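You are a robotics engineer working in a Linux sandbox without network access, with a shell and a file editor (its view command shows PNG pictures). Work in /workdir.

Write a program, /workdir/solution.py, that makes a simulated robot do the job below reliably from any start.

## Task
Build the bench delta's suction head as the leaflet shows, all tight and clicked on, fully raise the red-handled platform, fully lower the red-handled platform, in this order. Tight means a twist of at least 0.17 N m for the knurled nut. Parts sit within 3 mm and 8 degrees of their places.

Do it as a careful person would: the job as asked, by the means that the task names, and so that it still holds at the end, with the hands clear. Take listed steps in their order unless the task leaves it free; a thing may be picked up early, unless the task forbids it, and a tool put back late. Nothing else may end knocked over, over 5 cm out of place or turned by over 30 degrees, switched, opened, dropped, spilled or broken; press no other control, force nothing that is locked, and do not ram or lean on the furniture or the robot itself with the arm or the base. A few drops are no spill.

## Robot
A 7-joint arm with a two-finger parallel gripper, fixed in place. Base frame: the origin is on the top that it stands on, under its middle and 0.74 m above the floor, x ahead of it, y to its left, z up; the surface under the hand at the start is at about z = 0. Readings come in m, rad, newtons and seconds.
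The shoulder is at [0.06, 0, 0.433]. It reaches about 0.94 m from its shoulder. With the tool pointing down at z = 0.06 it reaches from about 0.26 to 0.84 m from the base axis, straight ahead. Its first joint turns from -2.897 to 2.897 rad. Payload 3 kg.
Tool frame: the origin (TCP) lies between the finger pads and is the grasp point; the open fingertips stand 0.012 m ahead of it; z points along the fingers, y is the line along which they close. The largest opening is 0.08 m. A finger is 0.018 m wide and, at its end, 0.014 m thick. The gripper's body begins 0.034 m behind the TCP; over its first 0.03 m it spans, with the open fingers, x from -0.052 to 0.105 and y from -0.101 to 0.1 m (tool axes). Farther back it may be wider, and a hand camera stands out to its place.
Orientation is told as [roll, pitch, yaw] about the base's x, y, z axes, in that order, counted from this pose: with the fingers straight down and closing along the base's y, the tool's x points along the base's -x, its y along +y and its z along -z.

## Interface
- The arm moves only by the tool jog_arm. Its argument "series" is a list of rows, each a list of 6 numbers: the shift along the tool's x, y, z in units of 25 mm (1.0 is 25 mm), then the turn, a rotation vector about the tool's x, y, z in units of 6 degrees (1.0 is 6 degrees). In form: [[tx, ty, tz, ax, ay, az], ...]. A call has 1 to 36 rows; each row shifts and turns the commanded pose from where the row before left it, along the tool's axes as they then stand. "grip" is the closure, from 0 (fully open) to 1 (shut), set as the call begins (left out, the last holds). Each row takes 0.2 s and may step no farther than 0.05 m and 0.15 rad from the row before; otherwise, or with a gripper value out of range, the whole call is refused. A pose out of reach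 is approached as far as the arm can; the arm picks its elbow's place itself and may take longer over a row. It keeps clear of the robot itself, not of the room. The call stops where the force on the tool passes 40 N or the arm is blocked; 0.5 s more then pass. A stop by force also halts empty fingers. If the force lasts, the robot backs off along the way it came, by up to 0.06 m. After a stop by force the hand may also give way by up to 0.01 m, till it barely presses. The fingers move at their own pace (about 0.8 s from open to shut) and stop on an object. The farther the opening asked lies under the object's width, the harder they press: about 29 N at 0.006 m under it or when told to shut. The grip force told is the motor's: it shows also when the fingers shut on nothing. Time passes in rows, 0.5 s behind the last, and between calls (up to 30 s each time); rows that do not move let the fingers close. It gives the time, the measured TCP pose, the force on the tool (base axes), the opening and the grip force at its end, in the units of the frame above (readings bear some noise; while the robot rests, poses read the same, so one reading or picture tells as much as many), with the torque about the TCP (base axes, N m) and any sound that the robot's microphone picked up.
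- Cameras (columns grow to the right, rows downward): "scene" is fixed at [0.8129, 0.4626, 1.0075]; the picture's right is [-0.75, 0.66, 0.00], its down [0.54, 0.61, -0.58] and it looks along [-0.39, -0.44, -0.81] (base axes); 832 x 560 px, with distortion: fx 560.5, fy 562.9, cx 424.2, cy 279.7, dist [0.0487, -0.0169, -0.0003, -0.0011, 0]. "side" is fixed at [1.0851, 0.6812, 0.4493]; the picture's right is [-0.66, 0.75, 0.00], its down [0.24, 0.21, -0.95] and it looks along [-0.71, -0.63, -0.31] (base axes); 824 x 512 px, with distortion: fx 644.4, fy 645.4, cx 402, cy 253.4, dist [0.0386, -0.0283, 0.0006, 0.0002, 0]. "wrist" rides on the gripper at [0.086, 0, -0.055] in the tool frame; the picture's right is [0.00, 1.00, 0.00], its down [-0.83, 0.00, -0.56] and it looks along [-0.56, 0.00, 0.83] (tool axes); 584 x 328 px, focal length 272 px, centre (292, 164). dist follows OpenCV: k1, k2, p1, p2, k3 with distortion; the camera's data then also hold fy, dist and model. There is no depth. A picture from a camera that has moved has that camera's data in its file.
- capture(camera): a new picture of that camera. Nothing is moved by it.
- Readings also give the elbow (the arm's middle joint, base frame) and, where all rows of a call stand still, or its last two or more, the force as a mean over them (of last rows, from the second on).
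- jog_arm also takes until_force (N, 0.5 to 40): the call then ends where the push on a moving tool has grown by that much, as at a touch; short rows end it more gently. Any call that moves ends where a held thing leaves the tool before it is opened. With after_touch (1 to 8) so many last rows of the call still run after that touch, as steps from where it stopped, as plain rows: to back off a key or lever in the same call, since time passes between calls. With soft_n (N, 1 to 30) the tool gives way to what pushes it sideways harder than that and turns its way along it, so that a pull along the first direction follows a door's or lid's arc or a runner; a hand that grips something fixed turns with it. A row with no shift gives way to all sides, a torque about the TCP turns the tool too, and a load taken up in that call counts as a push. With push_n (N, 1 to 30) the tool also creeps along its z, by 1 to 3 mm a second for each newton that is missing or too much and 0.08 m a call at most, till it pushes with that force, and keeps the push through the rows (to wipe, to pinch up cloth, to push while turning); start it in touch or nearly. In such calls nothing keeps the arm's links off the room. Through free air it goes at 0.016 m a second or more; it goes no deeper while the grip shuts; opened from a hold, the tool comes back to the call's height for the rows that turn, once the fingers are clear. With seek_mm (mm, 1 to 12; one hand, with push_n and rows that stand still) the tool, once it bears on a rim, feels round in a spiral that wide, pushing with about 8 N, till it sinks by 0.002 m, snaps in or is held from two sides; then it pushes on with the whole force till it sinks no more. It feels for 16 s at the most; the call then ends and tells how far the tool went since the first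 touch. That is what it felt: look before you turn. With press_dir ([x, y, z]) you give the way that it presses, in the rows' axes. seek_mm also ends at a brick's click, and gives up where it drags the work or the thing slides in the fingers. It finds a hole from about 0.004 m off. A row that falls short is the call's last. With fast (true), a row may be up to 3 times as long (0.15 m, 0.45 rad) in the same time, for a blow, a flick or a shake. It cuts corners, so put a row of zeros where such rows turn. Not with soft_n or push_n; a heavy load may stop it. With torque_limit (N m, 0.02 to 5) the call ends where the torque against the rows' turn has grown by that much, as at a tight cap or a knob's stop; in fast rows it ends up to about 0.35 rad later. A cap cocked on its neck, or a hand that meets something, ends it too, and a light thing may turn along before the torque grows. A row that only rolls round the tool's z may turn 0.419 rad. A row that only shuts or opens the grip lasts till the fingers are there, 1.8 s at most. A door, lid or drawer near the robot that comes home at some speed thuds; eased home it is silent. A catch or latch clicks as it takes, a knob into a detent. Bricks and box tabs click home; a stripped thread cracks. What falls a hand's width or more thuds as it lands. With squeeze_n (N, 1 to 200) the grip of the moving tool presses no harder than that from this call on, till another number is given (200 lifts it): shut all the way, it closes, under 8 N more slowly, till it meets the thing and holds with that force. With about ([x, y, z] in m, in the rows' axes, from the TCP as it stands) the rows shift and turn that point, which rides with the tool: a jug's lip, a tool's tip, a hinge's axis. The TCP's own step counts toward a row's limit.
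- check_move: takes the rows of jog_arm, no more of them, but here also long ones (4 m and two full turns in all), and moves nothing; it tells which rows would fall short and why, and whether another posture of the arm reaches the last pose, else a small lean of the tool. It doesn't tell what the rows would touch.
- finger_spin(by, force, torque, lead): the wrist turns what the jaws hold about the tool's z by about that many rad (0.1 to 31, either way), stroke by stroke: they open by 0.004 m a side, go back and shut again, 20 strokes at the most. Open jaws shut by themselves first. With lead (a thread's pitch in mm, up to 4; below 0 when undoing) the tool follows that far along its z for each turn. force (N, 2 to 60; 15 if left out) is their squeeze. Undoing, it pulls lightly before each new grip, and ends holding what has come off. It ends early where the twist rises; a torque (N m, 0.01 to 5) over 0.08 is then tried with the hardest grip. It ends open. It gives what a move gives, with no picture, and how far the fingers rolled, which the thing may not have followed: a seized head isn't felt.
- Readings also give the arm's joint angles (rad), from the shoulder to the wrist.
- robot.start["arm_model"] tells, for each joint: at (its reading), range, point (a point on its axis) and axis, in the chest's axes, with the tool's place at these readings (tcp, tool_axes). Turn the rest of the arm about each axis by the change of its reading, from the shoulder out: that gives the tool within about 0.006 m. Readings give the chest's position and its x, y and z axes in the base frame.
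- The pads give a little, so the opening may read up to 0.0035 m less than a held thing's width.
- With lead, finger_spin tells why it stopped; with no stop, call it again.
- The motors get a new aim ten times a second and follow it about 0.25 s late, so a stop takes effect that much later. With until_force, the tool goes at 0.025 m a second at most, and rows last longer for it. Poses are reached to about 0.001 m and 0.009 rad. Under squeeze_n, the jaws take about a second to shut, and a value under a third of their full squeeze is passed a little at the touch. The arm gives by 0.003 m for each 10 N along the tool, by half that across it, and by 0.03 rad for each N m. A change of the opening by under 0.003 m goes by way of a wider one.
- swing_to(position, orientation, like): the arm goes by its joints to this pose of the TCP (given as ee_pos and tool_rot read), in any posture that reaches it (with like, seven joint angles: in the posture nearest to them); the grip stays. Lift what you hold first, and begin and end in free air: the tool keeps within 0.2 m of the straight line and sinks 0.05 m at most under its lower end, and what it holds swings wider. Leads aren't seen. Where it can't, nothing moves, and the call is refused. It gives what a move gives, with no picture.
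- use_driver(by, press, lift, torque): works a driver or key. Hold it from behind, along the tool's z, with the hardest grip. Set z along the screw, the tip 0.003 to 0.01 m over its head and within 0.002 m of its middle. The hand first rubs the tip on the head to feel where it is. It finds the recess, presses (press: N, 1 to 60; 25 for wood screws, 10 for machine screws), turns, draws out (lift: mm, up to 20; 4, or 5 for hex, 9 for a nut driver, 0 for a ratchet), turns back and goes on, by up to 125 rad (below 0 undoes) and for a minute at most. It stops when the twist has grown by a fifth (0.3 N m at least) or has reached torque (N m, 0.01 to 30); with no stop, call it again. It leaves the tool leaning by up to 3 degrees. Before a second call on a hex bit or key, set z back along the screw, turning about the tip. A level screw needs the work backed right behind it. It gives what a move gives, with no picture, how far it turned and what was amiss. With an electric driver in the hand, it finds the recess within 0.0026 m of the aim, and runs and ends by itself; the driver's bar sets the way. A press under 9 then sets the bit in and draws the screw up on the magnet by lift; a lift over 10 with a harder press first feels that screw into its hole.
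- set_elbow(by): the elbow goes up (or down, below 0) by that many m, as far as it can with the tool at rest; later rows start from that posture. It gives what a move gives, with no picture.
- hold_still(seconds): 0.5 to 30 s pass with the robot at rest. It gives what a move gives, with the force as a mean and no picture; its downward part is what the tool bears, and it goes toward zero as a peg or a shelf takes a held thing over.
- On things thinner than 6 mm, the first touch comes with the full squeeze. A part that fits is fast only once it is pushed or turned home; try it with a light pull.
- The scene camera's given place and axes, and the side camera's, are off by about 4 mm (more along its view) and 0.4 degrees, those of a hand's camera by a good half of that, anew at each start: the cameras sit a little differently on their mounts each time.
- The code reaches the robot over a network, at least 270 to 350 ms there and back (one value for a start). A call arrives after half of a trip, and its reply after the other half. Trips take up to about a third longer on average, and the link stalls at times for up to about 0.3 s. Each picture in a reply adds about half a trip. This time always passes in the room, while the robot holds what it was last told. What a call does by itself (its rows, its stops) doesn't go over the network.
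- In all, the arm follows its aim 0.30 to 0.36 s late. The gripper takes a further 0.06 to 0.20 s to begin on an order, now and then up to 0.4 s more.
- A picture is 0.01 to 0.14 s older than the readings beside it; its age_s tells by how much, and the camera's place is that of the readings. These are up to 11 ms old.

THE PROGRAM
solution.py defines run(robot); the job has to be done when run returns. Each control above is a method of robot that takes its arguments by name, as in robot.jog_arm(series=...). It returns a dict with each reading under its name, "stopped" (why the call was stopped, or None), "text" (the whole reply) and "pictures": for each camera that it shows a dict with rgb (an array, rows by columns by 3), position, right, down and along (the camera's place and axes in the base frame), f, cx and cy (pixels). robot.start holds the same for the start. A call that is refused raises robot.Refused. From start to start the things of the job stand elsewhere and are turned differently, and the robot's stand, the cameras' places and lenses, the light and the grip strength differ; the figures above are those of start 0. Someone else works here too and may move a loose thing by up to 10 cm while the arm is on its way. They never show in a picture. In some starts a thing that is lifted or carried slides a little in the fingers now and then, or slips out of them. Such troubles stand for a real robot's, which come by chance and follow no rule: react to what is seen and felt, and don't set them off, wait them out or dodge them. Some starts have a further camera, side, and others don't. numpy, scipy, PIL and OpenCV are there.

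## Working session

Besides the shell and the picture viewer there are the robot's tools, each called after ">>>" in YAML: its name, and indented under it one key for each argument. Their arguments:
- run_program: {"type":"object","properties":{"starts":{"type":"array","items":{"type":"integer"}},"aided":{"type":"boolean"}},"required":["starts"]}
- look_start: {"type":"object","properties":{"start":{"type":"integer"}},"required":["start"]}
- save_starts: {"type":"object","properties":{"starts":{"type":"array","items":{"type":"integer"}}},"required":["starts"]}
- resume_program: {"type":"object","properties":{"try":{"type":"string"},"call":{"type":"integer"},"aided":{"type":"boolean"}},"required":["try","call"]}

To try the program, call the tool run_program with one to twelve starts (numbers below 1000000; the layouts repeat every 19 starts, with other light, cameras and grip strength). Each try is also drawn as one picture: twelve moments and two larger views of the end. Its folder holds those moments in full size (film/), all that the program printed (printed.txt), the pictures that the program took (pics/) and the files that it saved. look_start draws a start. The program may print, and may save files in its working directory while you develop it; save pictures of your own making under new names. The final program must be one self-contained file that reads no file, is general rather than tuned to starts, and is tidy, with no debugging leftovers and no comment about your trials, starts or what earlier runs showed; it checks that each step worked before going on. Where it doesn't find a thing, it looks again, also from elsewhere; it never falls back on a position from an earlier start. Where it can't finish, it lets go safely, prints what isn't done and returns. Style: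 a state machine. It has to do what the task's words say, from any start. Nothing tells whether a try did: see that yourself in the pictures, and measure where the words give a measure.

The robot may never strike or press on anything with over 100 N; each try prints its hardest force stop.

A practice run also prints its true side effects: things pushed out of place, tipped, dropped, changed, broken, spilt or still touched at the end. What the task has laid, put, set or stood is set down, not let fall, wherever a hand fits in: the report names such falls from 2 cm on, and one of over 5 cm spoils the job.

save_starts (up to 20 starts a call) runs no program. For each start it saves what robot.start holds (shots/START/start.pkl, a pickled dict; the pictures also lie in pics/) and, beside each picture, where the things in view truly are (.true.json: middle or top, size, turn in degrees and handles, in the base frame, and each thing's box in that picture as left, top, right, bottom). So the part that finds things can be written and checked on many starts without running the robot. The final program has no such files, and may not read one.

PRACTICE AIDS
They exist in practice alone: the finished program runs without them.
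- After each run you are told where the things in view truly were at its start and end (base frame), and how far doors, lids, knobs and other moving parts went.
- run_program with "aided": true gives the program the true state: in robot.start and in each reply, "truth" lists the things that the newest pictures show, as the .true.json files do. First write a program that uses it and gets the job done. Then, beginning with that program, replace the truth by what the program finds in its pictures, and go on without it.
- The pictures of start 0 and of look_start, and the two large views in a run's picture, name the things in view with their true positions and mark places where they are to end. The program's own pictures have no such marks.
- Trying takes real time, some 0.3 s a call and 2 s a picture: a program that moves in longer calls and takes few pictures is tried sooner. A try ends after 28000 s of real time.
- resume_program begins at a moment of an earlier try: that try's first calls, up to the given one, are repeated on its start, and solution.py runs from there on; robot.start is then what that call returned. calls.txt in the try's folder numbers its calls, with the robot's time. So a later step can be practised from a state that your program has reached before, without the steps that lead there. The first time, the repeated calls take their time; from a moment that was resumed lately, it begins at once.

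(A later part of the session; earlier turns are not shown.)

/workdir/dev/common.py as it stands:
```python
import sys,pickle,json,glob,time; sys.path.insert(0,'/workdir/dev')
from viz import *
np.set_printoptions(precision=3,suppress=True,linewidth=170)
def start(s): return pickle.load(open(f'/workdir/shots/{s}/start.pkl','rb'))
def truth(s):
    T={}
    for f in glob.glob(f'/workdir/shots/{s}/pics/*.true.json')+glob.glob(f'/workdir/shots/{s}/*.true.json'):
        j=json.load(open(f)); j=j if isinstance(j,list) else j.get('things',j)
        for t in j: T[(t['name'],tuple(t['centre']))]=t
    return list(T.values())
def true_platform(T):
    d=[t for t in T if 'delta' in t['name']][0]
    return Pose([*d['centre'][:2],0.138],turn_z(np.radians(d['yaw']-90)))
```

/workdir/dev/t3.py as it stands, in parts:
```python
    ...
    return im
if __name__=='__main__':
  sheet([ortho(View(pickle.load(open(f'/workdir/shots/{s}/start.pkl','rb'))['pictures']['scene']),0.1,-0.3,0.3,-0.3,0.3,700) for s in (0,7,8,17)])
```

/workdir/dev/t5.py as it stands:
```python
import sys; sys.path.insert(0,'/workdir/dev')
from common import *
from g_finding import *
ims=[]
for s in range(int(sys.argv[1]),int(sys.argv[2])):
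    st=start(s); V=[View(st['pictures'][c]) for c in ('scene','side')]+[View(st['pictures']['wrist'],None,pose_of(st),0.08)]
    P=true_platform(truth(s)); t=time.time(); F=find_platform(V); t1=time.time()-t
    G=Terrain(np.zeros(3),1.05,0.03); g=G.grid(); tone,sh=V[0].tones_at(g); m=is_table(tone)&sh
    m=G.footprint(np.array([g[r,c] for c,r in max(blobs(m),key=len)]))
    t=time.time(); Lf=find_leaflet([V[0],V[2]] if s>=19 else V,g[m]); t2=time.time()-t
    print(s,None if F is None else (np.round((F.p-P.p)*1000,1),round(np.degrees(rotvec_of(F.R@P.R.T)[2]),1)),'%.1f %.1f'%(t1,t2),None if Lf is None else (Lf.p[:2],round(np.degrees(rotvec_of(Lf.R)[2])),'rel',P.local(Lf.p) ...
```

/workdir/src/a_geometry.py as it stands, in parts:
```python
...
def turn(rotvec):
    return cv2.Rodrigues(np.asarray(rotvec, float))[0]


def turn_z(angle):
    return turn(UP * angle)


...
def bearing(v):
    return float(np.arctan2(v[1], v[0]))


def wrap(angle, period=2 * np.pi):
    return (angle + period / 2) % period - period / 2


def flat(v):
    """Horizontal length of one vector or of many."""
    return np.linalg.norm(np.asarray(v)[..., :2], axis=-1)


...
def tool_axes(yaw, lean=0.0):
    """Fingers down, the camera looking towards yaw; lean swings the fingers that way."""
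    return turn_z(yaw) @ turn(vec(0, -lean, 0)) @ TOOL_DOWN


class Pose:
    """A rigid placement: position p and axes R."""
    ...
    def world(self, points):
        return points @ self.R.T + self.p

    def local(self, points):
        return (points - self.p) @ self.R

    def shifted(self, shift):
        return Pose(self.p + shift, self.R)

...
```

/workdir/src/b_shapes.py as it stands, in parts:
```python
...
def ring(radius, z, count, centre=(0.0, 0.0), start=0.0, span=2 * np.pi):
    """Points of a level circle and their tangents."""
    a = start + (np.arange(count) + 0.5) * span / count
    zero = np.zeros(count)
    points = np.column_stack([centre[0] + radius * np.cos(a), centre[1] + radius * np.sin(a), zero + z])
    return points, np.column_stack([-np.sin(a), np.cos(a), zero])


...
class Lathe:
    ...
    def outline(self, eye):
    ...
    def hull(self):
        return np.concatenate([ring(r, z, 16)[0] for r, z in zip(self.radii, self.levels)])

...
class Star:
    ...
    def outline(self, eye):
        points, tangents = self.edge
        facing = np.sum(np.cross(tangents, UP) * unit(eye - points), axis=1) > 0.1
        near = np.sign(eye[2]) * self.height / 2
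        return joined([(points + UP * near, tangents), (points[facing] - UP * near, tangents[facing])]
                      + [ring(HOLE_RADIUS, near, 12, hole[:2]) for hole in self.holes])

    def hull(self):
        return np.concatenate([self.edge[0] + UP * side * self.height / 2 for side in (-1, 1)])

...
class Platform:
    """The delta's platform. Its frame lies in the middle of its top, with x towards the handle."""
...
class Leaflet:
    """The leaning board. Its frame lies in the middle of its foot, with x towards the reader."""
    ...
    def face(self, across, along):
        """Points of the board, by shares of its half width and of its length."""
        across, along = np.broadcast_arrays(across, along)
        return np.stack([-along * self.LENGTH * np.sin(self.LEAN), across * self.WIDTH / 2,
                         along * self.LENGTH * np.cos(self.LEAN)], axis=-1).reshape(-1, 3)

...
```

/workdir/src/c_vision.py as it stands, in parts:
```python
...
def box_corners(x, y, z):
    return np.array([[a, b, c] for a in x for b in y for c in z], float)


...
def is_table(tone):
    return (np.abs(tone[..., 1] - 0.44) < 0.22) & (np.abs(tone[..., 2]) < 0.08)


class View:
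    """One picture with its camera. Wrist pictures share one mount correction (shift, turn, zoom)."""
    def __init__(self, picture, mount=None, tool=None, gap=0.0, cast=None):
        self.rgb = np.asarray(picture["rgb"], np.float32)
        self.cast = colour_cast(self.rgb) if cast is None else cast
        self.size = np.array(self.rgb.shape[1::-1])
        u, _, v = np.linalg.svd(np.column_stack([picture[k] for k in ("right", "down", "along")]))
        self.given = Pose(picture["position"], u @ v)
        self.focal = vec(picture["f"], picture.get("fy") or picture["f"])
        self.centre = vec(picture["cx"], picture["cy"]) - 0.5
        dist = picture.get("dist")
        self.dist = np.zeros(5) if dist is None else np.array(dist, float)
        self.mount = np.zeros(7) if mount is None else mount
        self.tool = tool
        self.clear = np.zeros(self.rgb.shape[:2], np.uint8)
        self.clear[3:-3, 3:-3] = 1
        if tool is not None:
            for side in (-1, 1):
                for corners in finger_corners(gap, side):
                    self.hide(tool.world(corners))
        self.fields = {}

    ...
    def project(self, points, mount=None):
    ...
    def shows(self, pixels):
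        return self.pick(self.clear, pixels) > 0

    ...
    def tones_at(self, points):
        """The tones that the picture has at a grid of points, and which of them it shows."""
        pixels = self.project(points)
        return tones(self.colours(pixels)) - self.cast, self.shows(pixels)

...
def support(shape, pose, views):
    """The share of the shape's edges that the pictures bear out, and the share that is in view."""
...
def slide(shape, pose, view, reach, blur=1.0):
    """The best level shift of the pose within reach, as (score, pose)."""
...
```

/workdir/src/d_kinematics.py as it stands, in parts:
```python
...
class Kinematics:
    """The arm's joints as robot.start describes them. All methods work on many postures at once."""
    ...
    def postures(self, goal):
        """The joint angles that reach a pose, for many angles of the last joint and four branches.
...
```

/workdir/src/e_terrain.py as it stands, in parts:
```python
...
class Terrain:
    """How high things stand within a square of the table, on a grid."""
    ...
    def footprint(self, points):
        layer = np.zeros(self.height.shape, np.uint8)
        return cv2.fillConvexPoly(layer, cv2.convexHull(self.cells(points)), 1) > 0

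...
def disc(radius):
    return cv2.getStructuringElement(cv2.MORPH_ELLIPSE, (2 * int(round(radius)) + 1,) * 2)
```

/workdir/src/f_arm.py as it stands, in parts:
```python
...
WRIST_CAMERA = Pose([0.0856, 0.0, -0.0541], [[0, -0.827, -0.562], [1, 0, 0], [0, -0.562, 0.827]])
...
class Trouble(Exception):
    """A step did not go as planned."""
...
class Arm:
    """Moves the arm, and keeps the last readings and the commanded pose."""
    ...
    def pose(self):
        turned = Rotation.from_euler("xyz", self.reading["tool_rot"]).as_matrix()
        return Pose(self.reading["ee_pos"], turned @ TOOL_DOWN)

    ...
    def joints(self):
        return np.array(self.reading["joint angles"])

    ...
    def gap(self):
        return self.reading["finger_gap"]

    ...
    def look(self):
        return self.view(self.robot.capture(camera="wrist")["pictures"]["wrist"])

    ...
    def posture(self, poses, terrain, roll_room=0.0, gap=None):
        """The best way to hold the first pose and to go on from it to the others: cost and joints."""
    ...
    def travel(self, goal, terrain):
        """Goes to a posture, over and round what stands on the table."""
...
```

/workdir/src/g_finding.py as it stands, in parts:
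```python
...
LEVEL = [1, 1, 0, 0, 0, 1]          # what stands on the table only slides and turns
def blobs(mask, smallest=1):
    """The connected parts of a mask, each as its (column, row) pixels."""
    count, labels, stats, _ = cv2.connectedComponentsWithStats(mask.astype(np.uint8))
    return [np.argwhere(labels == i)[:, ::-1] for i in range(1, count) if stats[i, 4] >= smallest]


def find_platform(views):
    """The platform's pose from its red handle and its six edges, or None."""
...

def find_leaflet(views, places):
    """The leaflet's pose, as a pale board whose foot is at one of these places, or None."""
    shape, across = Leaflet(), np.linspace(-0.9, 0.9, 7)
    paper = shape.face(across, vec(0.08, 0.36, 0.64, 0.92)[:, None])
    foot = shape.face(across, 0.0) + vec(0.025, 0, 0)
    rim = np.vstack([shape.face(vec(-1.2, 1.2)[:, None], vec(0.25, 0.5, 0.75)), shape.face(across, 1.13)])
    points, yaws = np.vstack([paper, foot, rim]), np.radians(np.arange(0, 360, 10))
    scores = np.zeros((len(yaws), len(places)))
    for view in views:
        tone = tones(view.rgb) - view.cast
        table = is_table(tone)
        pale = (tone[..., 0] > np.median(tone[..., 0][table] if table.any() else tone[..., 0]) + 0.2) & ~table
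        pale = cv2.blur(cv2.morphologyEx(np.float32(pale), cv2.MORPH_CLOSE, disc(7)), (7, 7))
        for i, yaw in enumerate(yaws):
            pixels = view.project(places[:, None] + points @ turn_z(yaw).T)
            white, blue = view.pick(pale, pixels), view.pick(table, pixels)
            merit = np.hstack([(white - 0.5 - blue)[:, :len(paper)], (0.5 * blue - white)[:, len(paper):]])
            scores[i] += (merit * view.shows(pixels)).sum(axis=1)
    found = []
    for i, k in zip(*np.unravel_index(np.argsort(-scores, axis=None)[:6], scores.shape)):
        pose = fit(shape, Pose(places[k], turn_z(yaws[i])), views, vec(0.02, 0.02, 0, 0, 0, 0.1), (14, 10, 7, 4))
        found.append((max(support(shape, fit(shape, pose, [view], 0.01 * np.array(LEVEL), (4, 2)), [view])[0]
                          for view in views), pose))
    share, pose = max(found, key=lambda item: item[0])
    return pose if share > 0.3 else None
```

```bash
cd /workdir; python - <<'E'
s=open('src/g_finding.py').read()
s=s.replace('''def find_leaflet(views, places):
    """The leaflet's pose, as a pale board whose foot is at one of these places, or None."""
    shape, across = Leaflet(), np.linspace(-0.9, 0.9, 7)
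''','''def find_leaflet(views, plan, on_table):
    """The pose of the leaflet, a pale board that stands within the table's outline, or None."""
    shape, across = Leaflet(), np.linspace(-0.9, 0.9, 7)
    places = plan.grid()[::3, ::3][on_table[::3, ::3]]
    base = shape.face(vec(-0.7, 0.7), 0.6)
''')
s=s.replace('''    scores = np.zeros((len(yaws), len(places)))
''','''    scores = np.array([-1e3 * ~plan.at(on_table, places[:, None] + base @ turn_z(yaw).T).all(axis=1) for yaw in yaws])
''')
s=s.replace('''        found.append((max(support(shape, fit(shape, pose, [view], 0.01 * np.array(LEVEL), (4, 2)), [view])[0]
                          for view in views), pose))
    share, pose = max(found, key=lambda item: item[0])
    return pose if share > 0.3 else None''','''        shares = [support(shape, fit(shape, pose, [view], 0.01 * np.array(LEVEL), (4, 2)), [view]) for view in views]
        found.append((sum((share - 0.25) * shown for share, shown in shares), pose))
    merit, pose = max(found, key=lambda item: item[0])
    return pose if merit > 0.1 else None''')
open('src/g_finding.py','w').write(s)
s=open('dev/t5.py').read()
s=s.replace('1.05,0.03','1.05,0.01').replace(',g[m]);',',G,m);')
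open('dev/t5.py','w').write(s)
E
cat > src/i_bench.py <<'E'
from g_finding import *  #dev

# --------------------------------------------------------------------- bench

STAND = box_corners((-0.205, 0.153), (-0.14, 0.218), (0.105,))
POLE = ring(0.035, 1.5, 16, (-0.16, 0.165))[0]
COLUMN = ring(0.095, 0.5, 16, (0.06, 0.0))[0]
LOOSE_HEIGHT = 0.042        # nothing that lies loose on the table is taller


class Bench:
    """What is known of the table and of the things on it."""

    def __init__(self):
        self.plan = Terrain(np.zeros(3), 1.1, 0.01)
        self.blue = np.zeros(self.plan.height.shape, bool)
        self.platform = None
        self.leaflet = None
        self.surveyed = False
        self.mounted = []       # shape and pose of each part on the platform, in its frame

    def note_table(self, view):
        tone, shown = view.tones_at(self.plan.grid())
        self.blue |= cv2.morphologyEx(np.uint8(is_table(tone) & shown), cv2.MORPH_OPEN, disc(1)) > 0

    @property
    def on_table(self):
        """The cells of the plan within the table's outline."""
        cells = max(blobs(self.blue), key=len, default=np.zeros((1, 2), int))
        return self.plan.footprint(self.plan.grid()[cells[:, 1], cells[:, 0]])

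    def terrain(self, centre=np.zeros(3), half=1.1, cell=0.008, floor=LOOSE_HEIGHT, handle=True):
        """Heights of the fixtures and of what is mounted, over a level floor."""
        terrain = Terrain(centre, half, cell)
        terrain.height += floor if self.surveyed else Leaflet.LENGTH
        for points in (STAND, POLE, COLUMN):
            terrain.add(points)
        if self.leaflet is not None:
            for along in np.linspace(0.1, 1.0, 10):
                edge = Leaflet().face(vec(-1.04, 1.04), along) + vec(0.025, 0, 0)
                back = edge * vec(0, 1, 1) - vec(Leaflet.BASE + 0.01, 0, 0)
                terrain.add(self.leaflet.world(np.vstack([edge, back])))
        if self.platform is not None:
            pieces = [ring(0.124, -0.118, 6)[0], ring(0.098, -0.063, 18)[0], ring(0.071, 0, 6, start=np.pi / 6)[0]]
            pieces += [box_corners((0, out), (-0.026, 0.026), (top,)) @ turn_z(a).T
                       for a in STUD_ANGLES for out, top in ((0.13, -0.078), (0.105, -0.048), (0.085, -0.018))]
            pieces += [ring(STUD_RADIUS, STUD_LENGTH, 8, stud[:2])[0] for stud in Platform.studs]
            pieces += [box_corners((0.06, 0.116), (-0.009, 0.009), (0.018,))] * handle
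            pieces += [pose.world(shape.hull()) for shape, pose in self.mounted]
            for points in pieces:
                terrain.add(self.platform.world(points))
        return terrain
E
cat > src/j_looking.py <<'E'
from i_bench import *  #dev

# ------------------------------------------------------------------- looking

YAWS = np.radians(np.arange(0, 360, 15))


def facing(pose):
    """The yaw of a tool pose, as tool_axes takes it."""
    return bearing(np.cross(pose.R[:, 1], UP))


class Scout:
    """Takes the wrist camera to where it sees what is needed."""

    def __init__(self, arm, bench):
        self.arm, self.bench = arm, bench

    def look_at(self, point, distance, lean, unlike=(), apart=np.radians(70)):
        """A picture of the point, from a side that differs from those of the views in unlike."""
        arm, terrain = self.arm, self.bench.terrain()
        outward = bearing(point - arm.kin.shoulder)
        options = []
        for farther, other_lean in ((0, 0), (0.04, 0), (0, 0.35), (0.08, 0), (0.08, 0.6), (0.16, 0.3), (0.25, 0.7)):
            for yaw in YAWS[::2] + outward:
                tool = Pose(np.zeros(3), tool_axes(yaw, lean + other_lean))
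                camera = tool @ WRIST_CAMERA
                tool = tool.shifted(point - (distance + farther) * camera.axis - camera.p)
                cost, q = arm.posture([tool], terrain)
                likeness = sum(max(0, 1 - abs(wrap(yaw - facing(view.tool))) / apart) for view in unlike)
                options.append((cost + 2 * likeness + 6 * farther + other_lean, q))
            if min(cost for cost, _ in options) < 1.3:
                break
        for cost, q in sorted(options, key=lambda item: item[0])[:4]:
            try:
                if np.isfinite(cost):
                    arm.travel(q, terrain)
                    return arm.look()
            except Slipped:
                raise
            except Trouble:
                continue
        raise Trouble("no place from which to look")

    def sweep(self, near=None, radius=1.0):
        """Pictures from above, one after the other, till all of the table in reach has been shown."""
        plan = self.bench.plan
        grid = plan.grid()
        reach = flat(grid - self.arm.kin.shoulder)
        todo = (reach < 0.9) & ~plan.footprint(STAND) & (near is None or flat(grid - near) < radius)
        while True:
            on_table = self.bench.on_table
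            gain = cv2.filter2D(np.float32(todo & on_table), -1, np.float32(disc(0.2 / plan.cell)))
            gain *= on_table & (reach > 0.28) & (reach < 0.72)
            if gain.max() < 40:
                return
            spot = grid.reshape(-1, 3)[np.argmax(gain / (1 + flat(grid - self.arm.pose.p)))]
            todo &= flat(grid - spot) > 0.12
            try:
                view = self.look_at(spot, 0.4, np.radians(-25))
            except Trouble:
                continue
            self.bench.note_table(view)
            todo &= ~(cv2.erode(np.uint8(view.shows(view.project(grid))), disc(3)) > 0) | (flat(grid - view.eye) > 0.32)
            yield view

    def calibrate(self):
        """Measures the platform from several sides, and with it how the wrist camera sits."""
        shape, views = Platform(), []
        for lean, distance in ((-25, 0.2), (0, 0.2), (-20, 0.17), (15, 0.2), (-25, 0.26)):
            view = self.look_at(self.bench.platform.p + UP * 0.02, distance, np.radians(lean), views[-3:])
            _, pose = slide(shape, self.bench.platform, view, 0.015)
            self.bench.platform = fit(shape, pose, [view], vec(0.005, 0.005, 0, 0, 0, 0.03), (5, 3))
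            views.append(view)
        self.bench.platform = fit(shape, self.bench.platform, views, vec(0.005, 0.005, 0.001, 0, 0, 0.03),
                                  (10, 8, 6, 4, 3, 2, 1.5, 1.5),
                                  mount_spread=vec(0.003, 0.003, 0.004, 0.005, 0.005, 0.005, 0.003))
        return views
E
cat > dev/collect.py <<'E'
import sys,pickle,time; sys.path.insert(0,'/workdir/src')
from j_looking import *
np.set_printoptions(precision=4,suppress=True,linewidth=160)
class Tap:
    """wraps robot, logs"""
    def __init__(s,robot): s.r=robot; s.start=robot.start; s.Refused=robot.Refused; s.log=[]; s.last=robot.start; s.tag=''; s.truth=robot.start.get('truth'); s.refused=0
    def __getattr__(s,name):
        def f(**k):
            try: x=getattr(s.r,name)(**k)
            except s.r.Refused as e: s.refused+=1; print('REFUSED',name,np.round(k.get('like',0),2),'from',s.last['joint angles'],e); raise
            if 'ee_pos' in x: s.last=x
            if x.get('stopped'): print(name,x['stopped'][:80])
            if x.get('truth'): s.truth=x['truth']
            if name=='capture': s.log.append(dict(tag=s.tag,pic=x['pictures'][k['camera']],cam=k['camera'],truth=x.get('truth'),reading={a:b for a,b in s.last.items() if a not in('truth','pictures')}))
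            return x
        return f
def collect(robot):
    tap=Tap(robot); arm=Arm(tap); bench=Bench(); sc=Scout(arm,bench); t0=time.time()
    P=robot.start['pictures']; V=[View(P[c]) for c in ('scene','side') if c in P]+[arm.view(P['wrist'])]
    try:
        for v in V: bench.note_table(v)
        bench.platform=find_platform(V)
        tap.tag='survey'; S=list(sc.sweep()); 
        bench.platform=find_platform(S) or bench.platform; bench.leaflet=find_leaflet(V+S,bench.plan,bench.on_table); bench.surveyed=True
        tap.tag='cal'; C=sc.calibrate()
        print(len(S),'views; plat',bench.platform.p,'leaflet',bench.platform.local(bench.leaflet.p),'mount',arm.mount*1000,np.round(support(Platform(),bench.platform,C),2))
        things=[]
        for T in [robot.start['truth']]+[l['truth'] for l in tap.log]:
            for t in T or []:
                if 'delta' in t['name'] or 'platform' in t['name']: continue
                old=[u for u in things if u['name']==t['name'] and flat(np.array(u['centre'])-t['centre'])<0.01]
                if not old: things.append(t)
        while things:
            t=min(things,key=lambda t:flat(np.array(t['centre'])-arm.pose.p)); things.remove(t); p=np.array(t['centre']); tap.tag=f"A {t['name']} {len(things)}"
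            try:
                a=sc.look_at(p,0.22,np.radians(-22))
                p=np.array(min([u for u in tap.truth if u['name']==t['name']]+[dict(centre=[9,9,9])],key=lambda u:flat(np.array(u['centre'])-p))['centre'])
                if p[0]>5: continue
                tap.tag='B'+tap.tag[1:]; b=sc.look_at(p,0.16,0,[a]); tap.log[-1]['target']=tap.log[-2]['target']=p
            except Trouble as e: print('trouble',t['name'],p,e)
    finally:
        pickle.dump(dict(start={k:v for k,v in robot.start.items()},log=tap.log,mount=arm.mount,platform=(bench.platform.p,bench.platform.R),leaflet=None if bench.leaflet is None else (bench.leaflet.p,bench.leaflet.R)),open('data.pkl','wb'))
        print('refused',tap.refused,'rt %.0f'%(time.time()-t0))
E
cat > solution.py <<'E'
import sys; sys.path.insert(0,'/workdir/dev')
from collect import *
def run(robot): collect(robot)
E
cat > dev/fake.py <<'E'
"""A kinematic stand-in for the robot, to check planning code without the simulator."""
import sys; sys.path.insert(0,'/workdir/dev')
from common import *
from j_looking import *
class Fake:
    class Refused(Exception): pass
    def __init__(s,n): s.start=start(n); s.K=Kinematics(s.start); s.q=np.array(s.start['joint angles']); s.gap=0.08; s.n=0; s.cmd=s.K.pose(s.q)
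    def reply(s):
        g=s.K.pose(s.q); return {'ee_pos':g.p,'tool_rot':Rotation.from_matrix(g.R@TOOL_DOWN).as_euler('xyz'),'joint angles':s.q,'finger_gap':s.gap,'stopped':None,'text':''}
    def swing_to(s,position,orientation,like): s.q=np.array(like); s.n+=1; s.cmd=s.K.pose(s.q); print('   swing',np.round(position,2),np.round(s.q,2)); return s.reply()
    def jog_arm(s,series,grip=None,**k):
        if grip is not None: s.gap=0.08*(1-grip)
        for r in series: s.cmd=s.cmd@Pose(np.array(r[:3])*0.025,turn(np.array(r[3:])*np.radians(6)))
        Q=s.K.postures(s.cmd); s.q=Q[np.nanargmin(np.linalg.norm(Q-s.q,axis=1))]; return s.reply()
    def capture(s,camera):
        c=s.K.pose(s.q)@WRIST_CAMERA; return {'pictures':{'wrist':{**s.start['pictures']['wrist'],'rgb':np.zeros((328,584,3)),'position':c.p,'right':c.R[:,0],'down':c.R[:,1],'along':c.R[:,2]}}}
if __name__=='__main__':
    n=int(sys.argv[1]); r=Fake(n); arm=Arm(r); bench=Bench(); sc=Scout(arm,bench)
    P=r.start['pictures']; V=[View(P[c]) for c in ('scene','side') if c in P]+[arm.view(P['wrist'])]
    for v in V: bench.note_table(v)
    bench.platform=true_platform(truth(n)); t=time.time()
    for v in sc.sweep(): print('view',v.eye,time.time()-t)
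    bench.leaflet=find_leaflet(V,bench.plan,bench.on_table); bench.surveyed=True
    for T in truth(n)[:4]:
        t=time.time(); a=sc.look_at(np.array(T['centre']),0.22,np.radians(-22)); b=sc.look_at(np.array(T['centre']),0.16,0,[a]); print(T['name'],T['centre'],a.eye,b.eye,time.time()-t)
E
python dev/fake.py 9; python dev/t5.py 0 19 | cut -d')' -f4- | cut -c1-100 & python dev/t5.py 19 38 | cut -d')' -f4- > /tmp/b.txt; wait; cat /tmp/b.txt
```

```text
   swing [ 0.34 -0.33  0.35] [-0.26 -0.08 -0.47  2.36 -0.42  1.16 -0.71]
view [ 0.291 -0.345  0.434] 0.34625792503356934
   swing [-0.04 -0.4   0.35] [-1.3  -0.03 -0.51  2.28 -0.01  1.33  0.01]
view [-0.024 -0.352  0.434] 0.6359384059906006
   swing [ 0.35 -0.22  0.35] [-0.38 -0.2  -0.27  2.46 -0.01  1.32  0.01]
   swing [0.33 0.14 0.35] [ 0.53 -0.37 -0.04  2.64 -0.01  1.31  0.01]
view [0.278 0.117 0.434] 0.9888656139373779
   swing [0.01 0.27 0.44] [ 2.02 -0.93 -0.15  2.82 -0.26  1.27 -1.37]
view [0.082 0.289 0.502] 1.6664104461669922
   swing [0.28 0.33 0.51] [ 1.18 -0.46 -0.1   2.3  -0.21  1.42 -1.02]
   swing [0.57 0.13 0.52] [ 0.35  0.02 -0.05  1.78 -0.15  1.57 -0.68]
   swing [ 0.61 -0.31  0.46] [-0.48  0.49 -0.    1.27 -0.09  1.72 -0.33]
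   swing [ 0.25 -0.66  0.35] [-1.32  0.96  0.05  0.75 -0.03  1.87  0.01]
view [ 0.231 -0.612  0.434] 3.6619009971618652
   swing [-0.16 -0.57  0.35] [-1.98  0.54  0.04  1.47 -0.02  1.57  0.01]
view [-0.144 -0.515  0.434] 4.025453805923462
   swing [-0.15 -0.17  0.35] [-2.42 -0.48 -0.03  2.73 -0.01  1.33  0.01]
view [-0.106 -0.135  0.434] 4.351155996322632
   swing [ 0.08 -0.29  0.36] [-1.5  -0.46 -0.03  2.69  0.04  1.29 -0.59]
   swing [ 0.34 -0.17  0.37] [-0.57 -0.43 -0.03  2.64  0.1   1.24 -1.19]
   swing [0.38 0.14 0.38] [ 0.35 -0.41 -0.02  2.59  0.15  1.2  -1.79]
   swing [0.14 0.37 0.39] [ 1.28 -0.38 -0.02  2.55  0.21  1.16 -2.39]
view [0.233 0.404 0.424] 5.762996196746826
   swing [0.07 0.52 0.39] [ 1.49  0.07  0.    2.05  0.17  1.24 -2.57]
view [0.135 0.59  0.424] 6.950215101242065
   swing [0.03 0.54 0.39] [ 1.34  0.12  0.24  1.99  0.15  1.24 -2.51]
view [0.093 0.611 0.424] 7.702662944793701
   swing [-0.21  0.42  0.44] [ 2.68 -0.22 -0.49  2.3  -0.25  0.96 -2.21]
view [-0.198  0.495  0.502] 8.456818580627441
   swing [0.26 0.34 0.39] [ 1.33 -0.31 -0.26  2.48 -0.13  1.13 -1.1 ]
   swing [ 0.35 -0.02  0.35] [-0.03 -0.39 -0.04  2.66 -0.01  1.31  0.01]
view [ 0.3   -0.015  0.434] 8.850130319595337
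   swing [ 0.53 -0.28  0.41] [-0.53  0.28  0.    1.71 -0.02  1.59  0.01]
   swing [ 0.42 -0.59  0.35] [-1.04  0.95  0.05  0.77 -0.03  1.86  0.01]
view [ 0.393 -0.54   0.434] 9.25810432434082
   swing [ 0.6  -0.02  0.41] [-0.03  0.27  0.    1.72 -0.02  1.59  0.01]
   swing [0.23 0.24 0.35] [ 0.98 -0.4  -0.04  2.67 -0.01  1.31  0.01]
view [0.199 0.193 0.434] 9.601247787475586
   swing [ 0.26 -0.18  0.25] [-0.7  -0.26 -0.05  2.87 -0.02  0.92  0.01]
   swing [ 0.3  -0.26  0.25] [-0.64 -0.22 -0.21  2.88 -0.1   0.48 -2.63]
   swing [ 0.27 -0.23  0.18] [-0.61 -0.01 -0.22  2.97 -0.01  0.18 -2.69]
bench delta [0.26, -0.185, 0.035] [ 0.213 -0.142  0.328] [ 0.3   -0.314  0.233] 0.8955297470092773
   swing [ 0.33 -0.44  0.16] [-1.04  0.56  0.03  2.01 -0.02  0.96  0.01]
   swing [ 0.32 -0.43  0.1 ] [-1.05  0.56  0.02  2.31 -0.04  0.27 -1.55]
star gasket [0.327, -0.431, 0.023] [ 0.303 -0.391  0.238] [ 0.251 -0.478  0.155] 0.42862534523010254
   swing [ 0.2  -0.47  0.16] [-1.31  0.49  0.03  2.11 -0.02  0.92  0.01]
   swing [ 0.19 -0.46  0.1 ] [-1.27  0.51 -0.02  2.4   0.04  0.22 -1.61]
star manifold [0.195, -0.461, 0.026] [ 0.182 -0.416  0.241] [ 0.109 -0.486  0.158] 0.4419865608215332
   swing [ 0.19 -0.46  0.25] [-1.11  0.12 -0.18  2.46  0.04  0.56 -1.61]
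   swing [ 0.45 -0.11  0.19] [-0.21  0.17 -0.07  2.59  0.01  0.58 -0.8 ]
   swing [0.29 0.21 0.14] [ 0.69  0.22  0.04  2.71 -0.02  0.59  0.01]
   swing [0.29 0.2  0.09] [ 0.73  0.43 -0.02  2.9  -0.05 -0.2  -1.55]
brass filter [0.284, 0.203, 0.007] [0.25  0.172 0.222] [0.344 0.136 0.139] 0.4664311408996582
 1.8 2.3 (array([ 0.18 , -0.427]), -2, 'rel', array([-0.18 , -0.342]))
 1.9 2.3 (array([ 0.109, -0.416]), -3, 'rel', array([-0.201, -0.281]))
 1.5 2.4 (array([ 0.146, -0.517]), 0, 'rel', array([-0.164, -0.332]))
 2.0 2.5 (array([ 0.177, -0.498]), -3, 'rel', array([ 0.214, -0.324]))
 1.0 2.3 (array([ 0.138, -0.345]), 11, 'rel', array([-0.222, -0.26 ]))
 1.5 2.5 (array([ 0.496, -0.265]), 35, 'rel', array([-0.196, -0.253]))
 1.4 2.4 (array([0.739, 0.118]), 88, 'rel', array([ 0.331, -0.188]))
 1.6 2.4 (array([ 0.409, -0.113]), 42, 'rel', array([-0.151, -0.284]))
 1.5 2.2 (array([ 0.502, -0.28 ]), 54, 'rel', array([-0.203, -0.268]))
 1.6 2.3 (array([ 0.051, -0.504]), -2, 'rel', array([-0.209, -0.319]))
 2.4 2.3 (array([ 0.18, -0.54]), -3, 'rel', array([-0.18 , -0.305]))
 1.6 2.5 (array([ 0.631, -0.398]), 43, 'rel', array([-0.196, -0.343]))
 2.5 2.2 (array([0.305, 0.074]), -133, 'rel', array([-0.178, -0.301]))
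 1.1 2.0 (array([-0.215, -0.447]), -42, 'rel', array([-0.241, -0.196]))
 1.6 2.2 (array([0.723, 0.118]), 82, 'rel', array([-0.192, -0.288]))
 2.6 2.2 (array([ 0.121, -0.392]), 1, 'rel', array([-0.189, -0.207]))
 1.1 2.4 (array([ 0.548, -0.297]), 39, 'rel', array([-0.182, -0.312]))
 1.1 2.3 (array([-0.283, -0.486]), -45, 'rel', array([-0.166, -0.31 ]))
 1.6 2.2 (array([ 0.158, -0.445]), 7, 'rel', array([-0.202, -0.26 ]))
 1.2 1.5 (array([ 0.167, -0.447]), -1, 'rel', array([-0.193, -0.362]))
 1.6 1.2 (array([ 0.112, -0.397]), -3, 'rel', array([-0.198, -0.262]))
 1.1 1.7 (array([ 0.134, -0.502]), -1, 'rel', array([-0.176, -0.317]))
 1.5 1.4 (array([ 0.166, -0.507]), -3, 'rel', array([ 0.22 , -0.337]))
 1.9 1.4 (array([ 0.151, -0.363]), 10, 'rel', array([-0.209, -0.278]))
 2.1 1.6 (array([ 0.497, -0.268]), 36, 'rel', array([-0.198, -0.256]))
 1.5 1.5 (array([0.718, 0.122]), 89, 'rel', array([ 0.31 , -0.189]))
 1.6 1.4 (array([ 0.406, -0.118]), 43, 'rel', array([-0.157, -0.286]))
 1.5 1.5 (array([ 0.512, -0.287]), 54, 'rel', array([-0.2 , -0.28]))
 1.1 1.2 None
 1.7 1.5 (array([ 0.176, -0.543]), -3, 'rel', array([-0.184, -0.308]))
 1.4 1.6 (array([ 0.648, -0.399]), 42, 'rel', array([-0.185, -0.356]))
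 1.8 1.6 (array([0.3  , 0.066]), -135, 'rel', array([-0.169, -0.299]))
 1.5 1.6 (array([-0.216, -0.432]), -42, 'rel', array([-0.252, -0.185]))
 1.7 1.8 (array([0.711, 0.109]), 81, 'rel', array([-0.201, -0.276]))
 1.7 1.6 (array([ 0.169, -0.222]), 131, 'rel', array([-0.141, -0.037]))
 1.8 1.5 (array([ 0.526, -0.311]), 38, 'rel', array([-0.208, -0.307]))
 1.6 1.6 (array([-0.309, -0.495]), -44, 'rel', array([-0.178, -0.333]))
 1.5 1.3 (array([ 0.144, -0.474]), 7, 'rel', array([-0.216, -0.289]))
```

```bash
cd /workdir; ls; ls src dev runs; wc -l src/*.py dev/*.py; cat src/a_geometry.py src/b_shapes.py
```

```text
dev
pics
runs
shots
solution.py
src
start0
v
dev:
__pycache__
collect.py
common.py
fake.py
fit1.py
geo.py
kin_numeric_old.py
lib.py
mech.py
mont.py
rect.py
t1.py
t2.py
t3.py
t4.py
t5.py
viz.py

runs:
002_start5
003_start0
004_start0
006_start0
007_start0
008_start0
009_start0
010_start0
011_start0
012_start0
013_start0
014_start0
014_start19
014_start38

src:
__pycache__
a_geometry.py
b_shapes.py
c_vision.py
d_kinematics.py
e_terrain.py
f_arm.py
g_finding.py
i_bench.py
j_looking.py
   93 src/a_geometry.py
  156 src/b_shapes.py
  229 src/c_vision.py
   93 src/d_kinematics.py
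   72 src/e_terrain.py
  177 src/f_arm.py
   62 src/g_finding.py
   52 src/i_bench.py
   78 src/j_looking.py
   43 dev/collect.py
   13 dev/common.py
   25 dev/fake.py
   36 dev/fit1.py
   28 dev/geo.py
   79 dev/kin_numeric_old.py
   58 dev/lib.py
  141 dev/mech.py
   13 dev/mont.py
   19 dev/rect.py
   14 dev/t1.py
   10 dev/t2.py
   10 dev/t3.py
   17 dev/t4.py
   11 dev/t5.py
   21 dev/viz.py
 1550 total
import cv2
import numpy as np
from scipy.spatial.transform import Rotation

# ------------------------------------------------------------------ geometry

UP = np.array([0.0, 0.0, 1.0])
TOOL_DOWN = np.diag([-1.0, 1.0, -1.0])


def vec(*values):
    return np.array(values, float)


def unit(v):
    return v / np.maximum(np.linalg.norm(v, axis=-1, keepdims=True), 1e-12)


def turn(rotvec):
    return cv2.Rodrigues(np.asarray(rotvec, float))[0]


def turn_z(angle):
    return turn(UP * angle)


def rotvec_of(matrix):
    return Rotation.from_matrix(matrix).as_rotvec()


def heading(angle):
    return vec(np.cos(angle), np.sin(angle), 0.0)


def bearing(v):
    return float(np.arctan2(v[1], v[0]))


def wrap(angle, period=2 * np.pi):
    return (angle + period / 2) % period - period / 2


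def flat(v):
    """Horizontal length of one vector or of many."""
    return np.linalg.norm(np.asarray(v)[..., :2], axis=-1)


def angle_between(a, b):
    return float(np.arccos(np.clip(unit(a) @ unit(b), -1, 1)))


def turn_onto(a, b):
    """The shortest rotation that takes direction a to direction b."""
    axis = np.cross(a, b)
    if np.linalg.norm(axis) < 1e-9:
        axis = np.cross(a, vec(0.6, 0.8, 0.0) if abs(a[2]) > 0.5 else UP)
    return turn(unit(axis) * angle_between(a, b))


def tool_axes(yaw, lean=0.0):
    """Fingers down, the camera looking towards yaw; lean swings the fingers that way."""
    return turn_z(yaw) @ turn(vec(0, -lean, 0)) @ TOOL_DOWN


class Pose:
    """A rigid placement: position p and axes R."""

    def __init__(self, p, R=None):
        self.p = np.array(p, float)
        self.R = np.eye(3) if R is None else np.array(R, float)

    def __matmul__(self, other):
        return Pose(self.p + self.R @ other.p, self.R @ other.R)

    def inverse(self):
        return Pose(-self.R.T @ self.p, self.R.T)

    def world(self, points):
        return points @ self.R.T + self.p

    def local(self, points):
        return (points - self.p) @ self.R

    def shifted(self, shift):
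        return Pose(self.p + shift, self.R)

    @property
    def axis(self):
        return self.R[:, 2]

    @property
    def tilt(self):
        return angle_between(self.axis, UP)
from a_geometry import *  #dev

# ------------------------------------------------------- shapes of the kit

STUD_CIRCLE = 0.052
STUD_RADIUS = 0.0038
STUD_LENGTH = 0.058
STUD_ANGLES = np.radians([60, 180, 300])     # counted from the red handle
PLATFORM_HEIGHT = 0.138
PLATFORM_APOTHEM = 0.0605
HOLE_RADIUS = 0.0045
MAT_HEIGHT = 0.008


def ring(radius, z, count, centre=(0.0, 0.0), start=0.0, span=2 * np.pi):
    """Points of a level circle and their tangents."""
    a = start + (np.arange(count) + 0.5) * span / count
    zero = np.zeros(count)
    points = np.column_stack([centre[0] + radius * np.cos(a), centre[1] + radius * np.sin(a), zero + z])
    return points, np.column_stack([-np.sin(a), np.cos(a), zero])


def segment(a, b, count):
    s = (np.arange(count)[:, None] + 0.5) / count
    return a + s * (b - a), np.tile(unit(b - a), (count, 1))


def flanks(radius, low, high, eye, count, centre=(0.0, 0.0)):
    """The two outline edges of an upright cylinder as seen from eye."""
    middle = vec(*centre, 0.0)
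    spread = np.arccos(min(1.0, radius / max(flat(eye - middle), 1e-6)))
    feet = [middle + radius * heading(bearing(eye - middle) + side * spread) for side in (-1, 1)]
    return [segment(foot + UP * low, foot + UP * high, count) for foot in feet]


def joined(pieces):
    return tuple(np.concatenate(column) for column in zip(*pieces))


class Lathe:
    """A turned part. Its frame lies at half height, with z towards the end that goes on top."""

    def __init__(self, profile, rims, bores):
        profile = np.array(profile) / 1000
        self.height = profile[-1, 1]
        self.radii, self.levels = profile[:, 0], profile[:, 1] - self.height / 2
        self.radius = self.radii.max()
        self.rims = [(r / 1000, z / 1000 - self.height / 2) for r, z in rims + bores]

    def outline(self, eye):
        pieces = [ring(r, z, int(8 + 2400 * r)) for r, z in self.rims]
        for i in np.flatnonzero((np.diff(self.radii) == 0) & (np.diff(self.levels) > 0.003)):
            low, high = self.levels[i:i + 2]
            pieces += flanks(self.radii[i], low, high, eye, int(500 * (high - low)) + 1)
        points, tangents = joined(pieces)
        steps = vec(0.0006, 0.0015, 0.003, 0.005, 0.008, 0.012, 0.017, 0.023)[:, None, None]
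        sight = points + steps * unit(eye - points)
        wall = np.interp(sight[..., 2], self.levels, self.radii, left=0, right=0)
        seen = ~(flat(sight) < wall - 0.0001).any(axis=0)
        return points[seen], tangents[seen]

    def hull(self):
        return np.concatenate([ring(r, z, 16)[0] for r, z in zip(self.radii, self.levels)])

    def rest_height(self, tilt):
        """Height of the middle over a level surface that the part touches."""
        return float(np.max(self.radii * np.sin(tilt) - self.levels * np.cos(tilt)))


def tube(radius, height, bore):
    ends = [(radius, 0), (radius, height)]
    return Lathe(ends, ends, [(bore, 0), (bore, height)])


class Star:
    """A three-armed plate. Its frame lies at half height, with x along one arm."""

    ARM_HALF_WIDTH = 0.010
    EYE_RADIUS = 0.0118

    def __init__(self, height):
        self.height = height
        self.radius = STUD_CIRCLE + self.EYE_RADIUS
        w, neck = self.ARM_HALF_WIDTH, np.arcsin(self.ARM_HALF_WIDTH / self.EYE_RADIUS)
        root, end = 0.0165, STUD_CIRCLE - self.EYE_RADIUS * np.cos(neck)
        arm = joined([segment(vec(root, -w, 0), vec(end, -w, 0), 9),
                      ring(self.EYE_RADIUS, 0, 18, (STUD_CIRCLE, 0), neck - np.pi, 2 * (np.pi - neck)),
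                      segment(vec(end, w, 0), vec(root, w, 0), 9),
                      segment(vec(root, w, 0), turn_z(2 * np.pi / 3) @ vec(root, -w, 0), 5)])
        thirds = [turn_z(k * 2 * np.pi / 3) for k in range(3)]
        self.edge = joined([(arm[0] @ R.T, arm[1] @ R.T) for R in thirds])
        self.holes = np.array([R @ vec(STUD_CIRCLE, 0, 0) for R in thirds] + [np.zeros(3)])

    def outline(self, eye):
        points, tangents = self.edge
        facing = np.sum(np.cross(tangents, UP) * unit(eye - points), axis=1) > 0.1
        near = np.sign(eye[2]) * self.height / 2
        return joined([(points + UP * near, tangents), (points[facing] - UP * near, tangents[facing])]
                      + [ring(HOLE_RADIUS, near, 12, hole[:2]) for hole in self.holes])

    def hull(self):
        return np.concatenate([self.edge[0] + UP * side * self.height / 2 for side in (-1, 1)])

    def rest_height(self, tilt):
        return self.height / 2 + 0.6 * self.radius * np.sin(tilt)


class Platform:
    """The delta's platform. Its frame lies in the middle of its top, with x towards the handle."""

    studs = np.array([STUD_CIRCLE * heading(a) for a in STUD_ANGLES] + [np.zeros(3)])

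    def __init__(self):
        self.covered = np.zeros(4)      # how far up each stud is hidden by parts

    def outline(self, eye):
        pieces = []
        for k in range(6):
            middle = PLATFORM_APOTHEM * heading(np.radians(30 + 60 * k))
            along = 0.026 * heading(np.radians(120 + 60 * k))
            pieces.append(segment(middle - along, middle + along, 18))
        for stud, covered in zip(self.studs, self.covered):
            low, high = covered + 0.003, STUD_LENGTH - 0.003
            if high > low:
                pieces += flanks(STUD_RADIUS, low, high, eye, int(250 * (high - low)) + 2, stud[:2])
                away = bearing(stud - eye)
                pieces.append(ring(STUD_RADIUS - 0.001, STUD_LENGTH, 5, stud[:2], away - 1, 2))
        return joined(pieces)


class Leaflet:
    """The leaning board. Its frame lies in the middle of its foot, with x towards the reader."""

    WIDTH, LENGTH, LEAN, BASE = 0.42, 0.297, np.radians(30), 0.2

    def face(self, across, along):
        """Points of the board, by shares of its half width and of its length."""
        across, along = np.broadcast_arrays(across, along)
        return np.stack([-along * self.LENGTH * np.sin(self.LEAN), across * self.WIDTH / 2,
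                         along * self.LENGTH * np.cos(self.LEAN)], axis=-1).reshape(-1, 3)

    def outline(self, eye):
        corners = self.face(vec(-1, 1, 1, -1), vec(0, 0, 1, 1))
        return joined([segment(corners[k - 1], corners[k], 24) for k in range(4)])


SHAPES = {
    "gasket": Star(0.005),
    "manifold": Star(0.012),
    "ejector": tube(13.4, 14, 4.5),
    "filter": tube(8.8, 14, 4.5),
    "nut": tube(11.7, 13, 4.2),
    "muffler": Lathe([(8, 0), (8, 21), (7, 22)], [(8, 0), (8, 21)], [(4.2, 0)]),
    "cup": Lathe([(7.5, 0), (7.5, 9), (12.5, 13), (11, 16), (13.5, 20), (11.5, 23), (14.8, 28.4)],
                 [(7.5, 0), (12.5, 13), (13.5, 20), (14.8, 28.4)], []),
}
```

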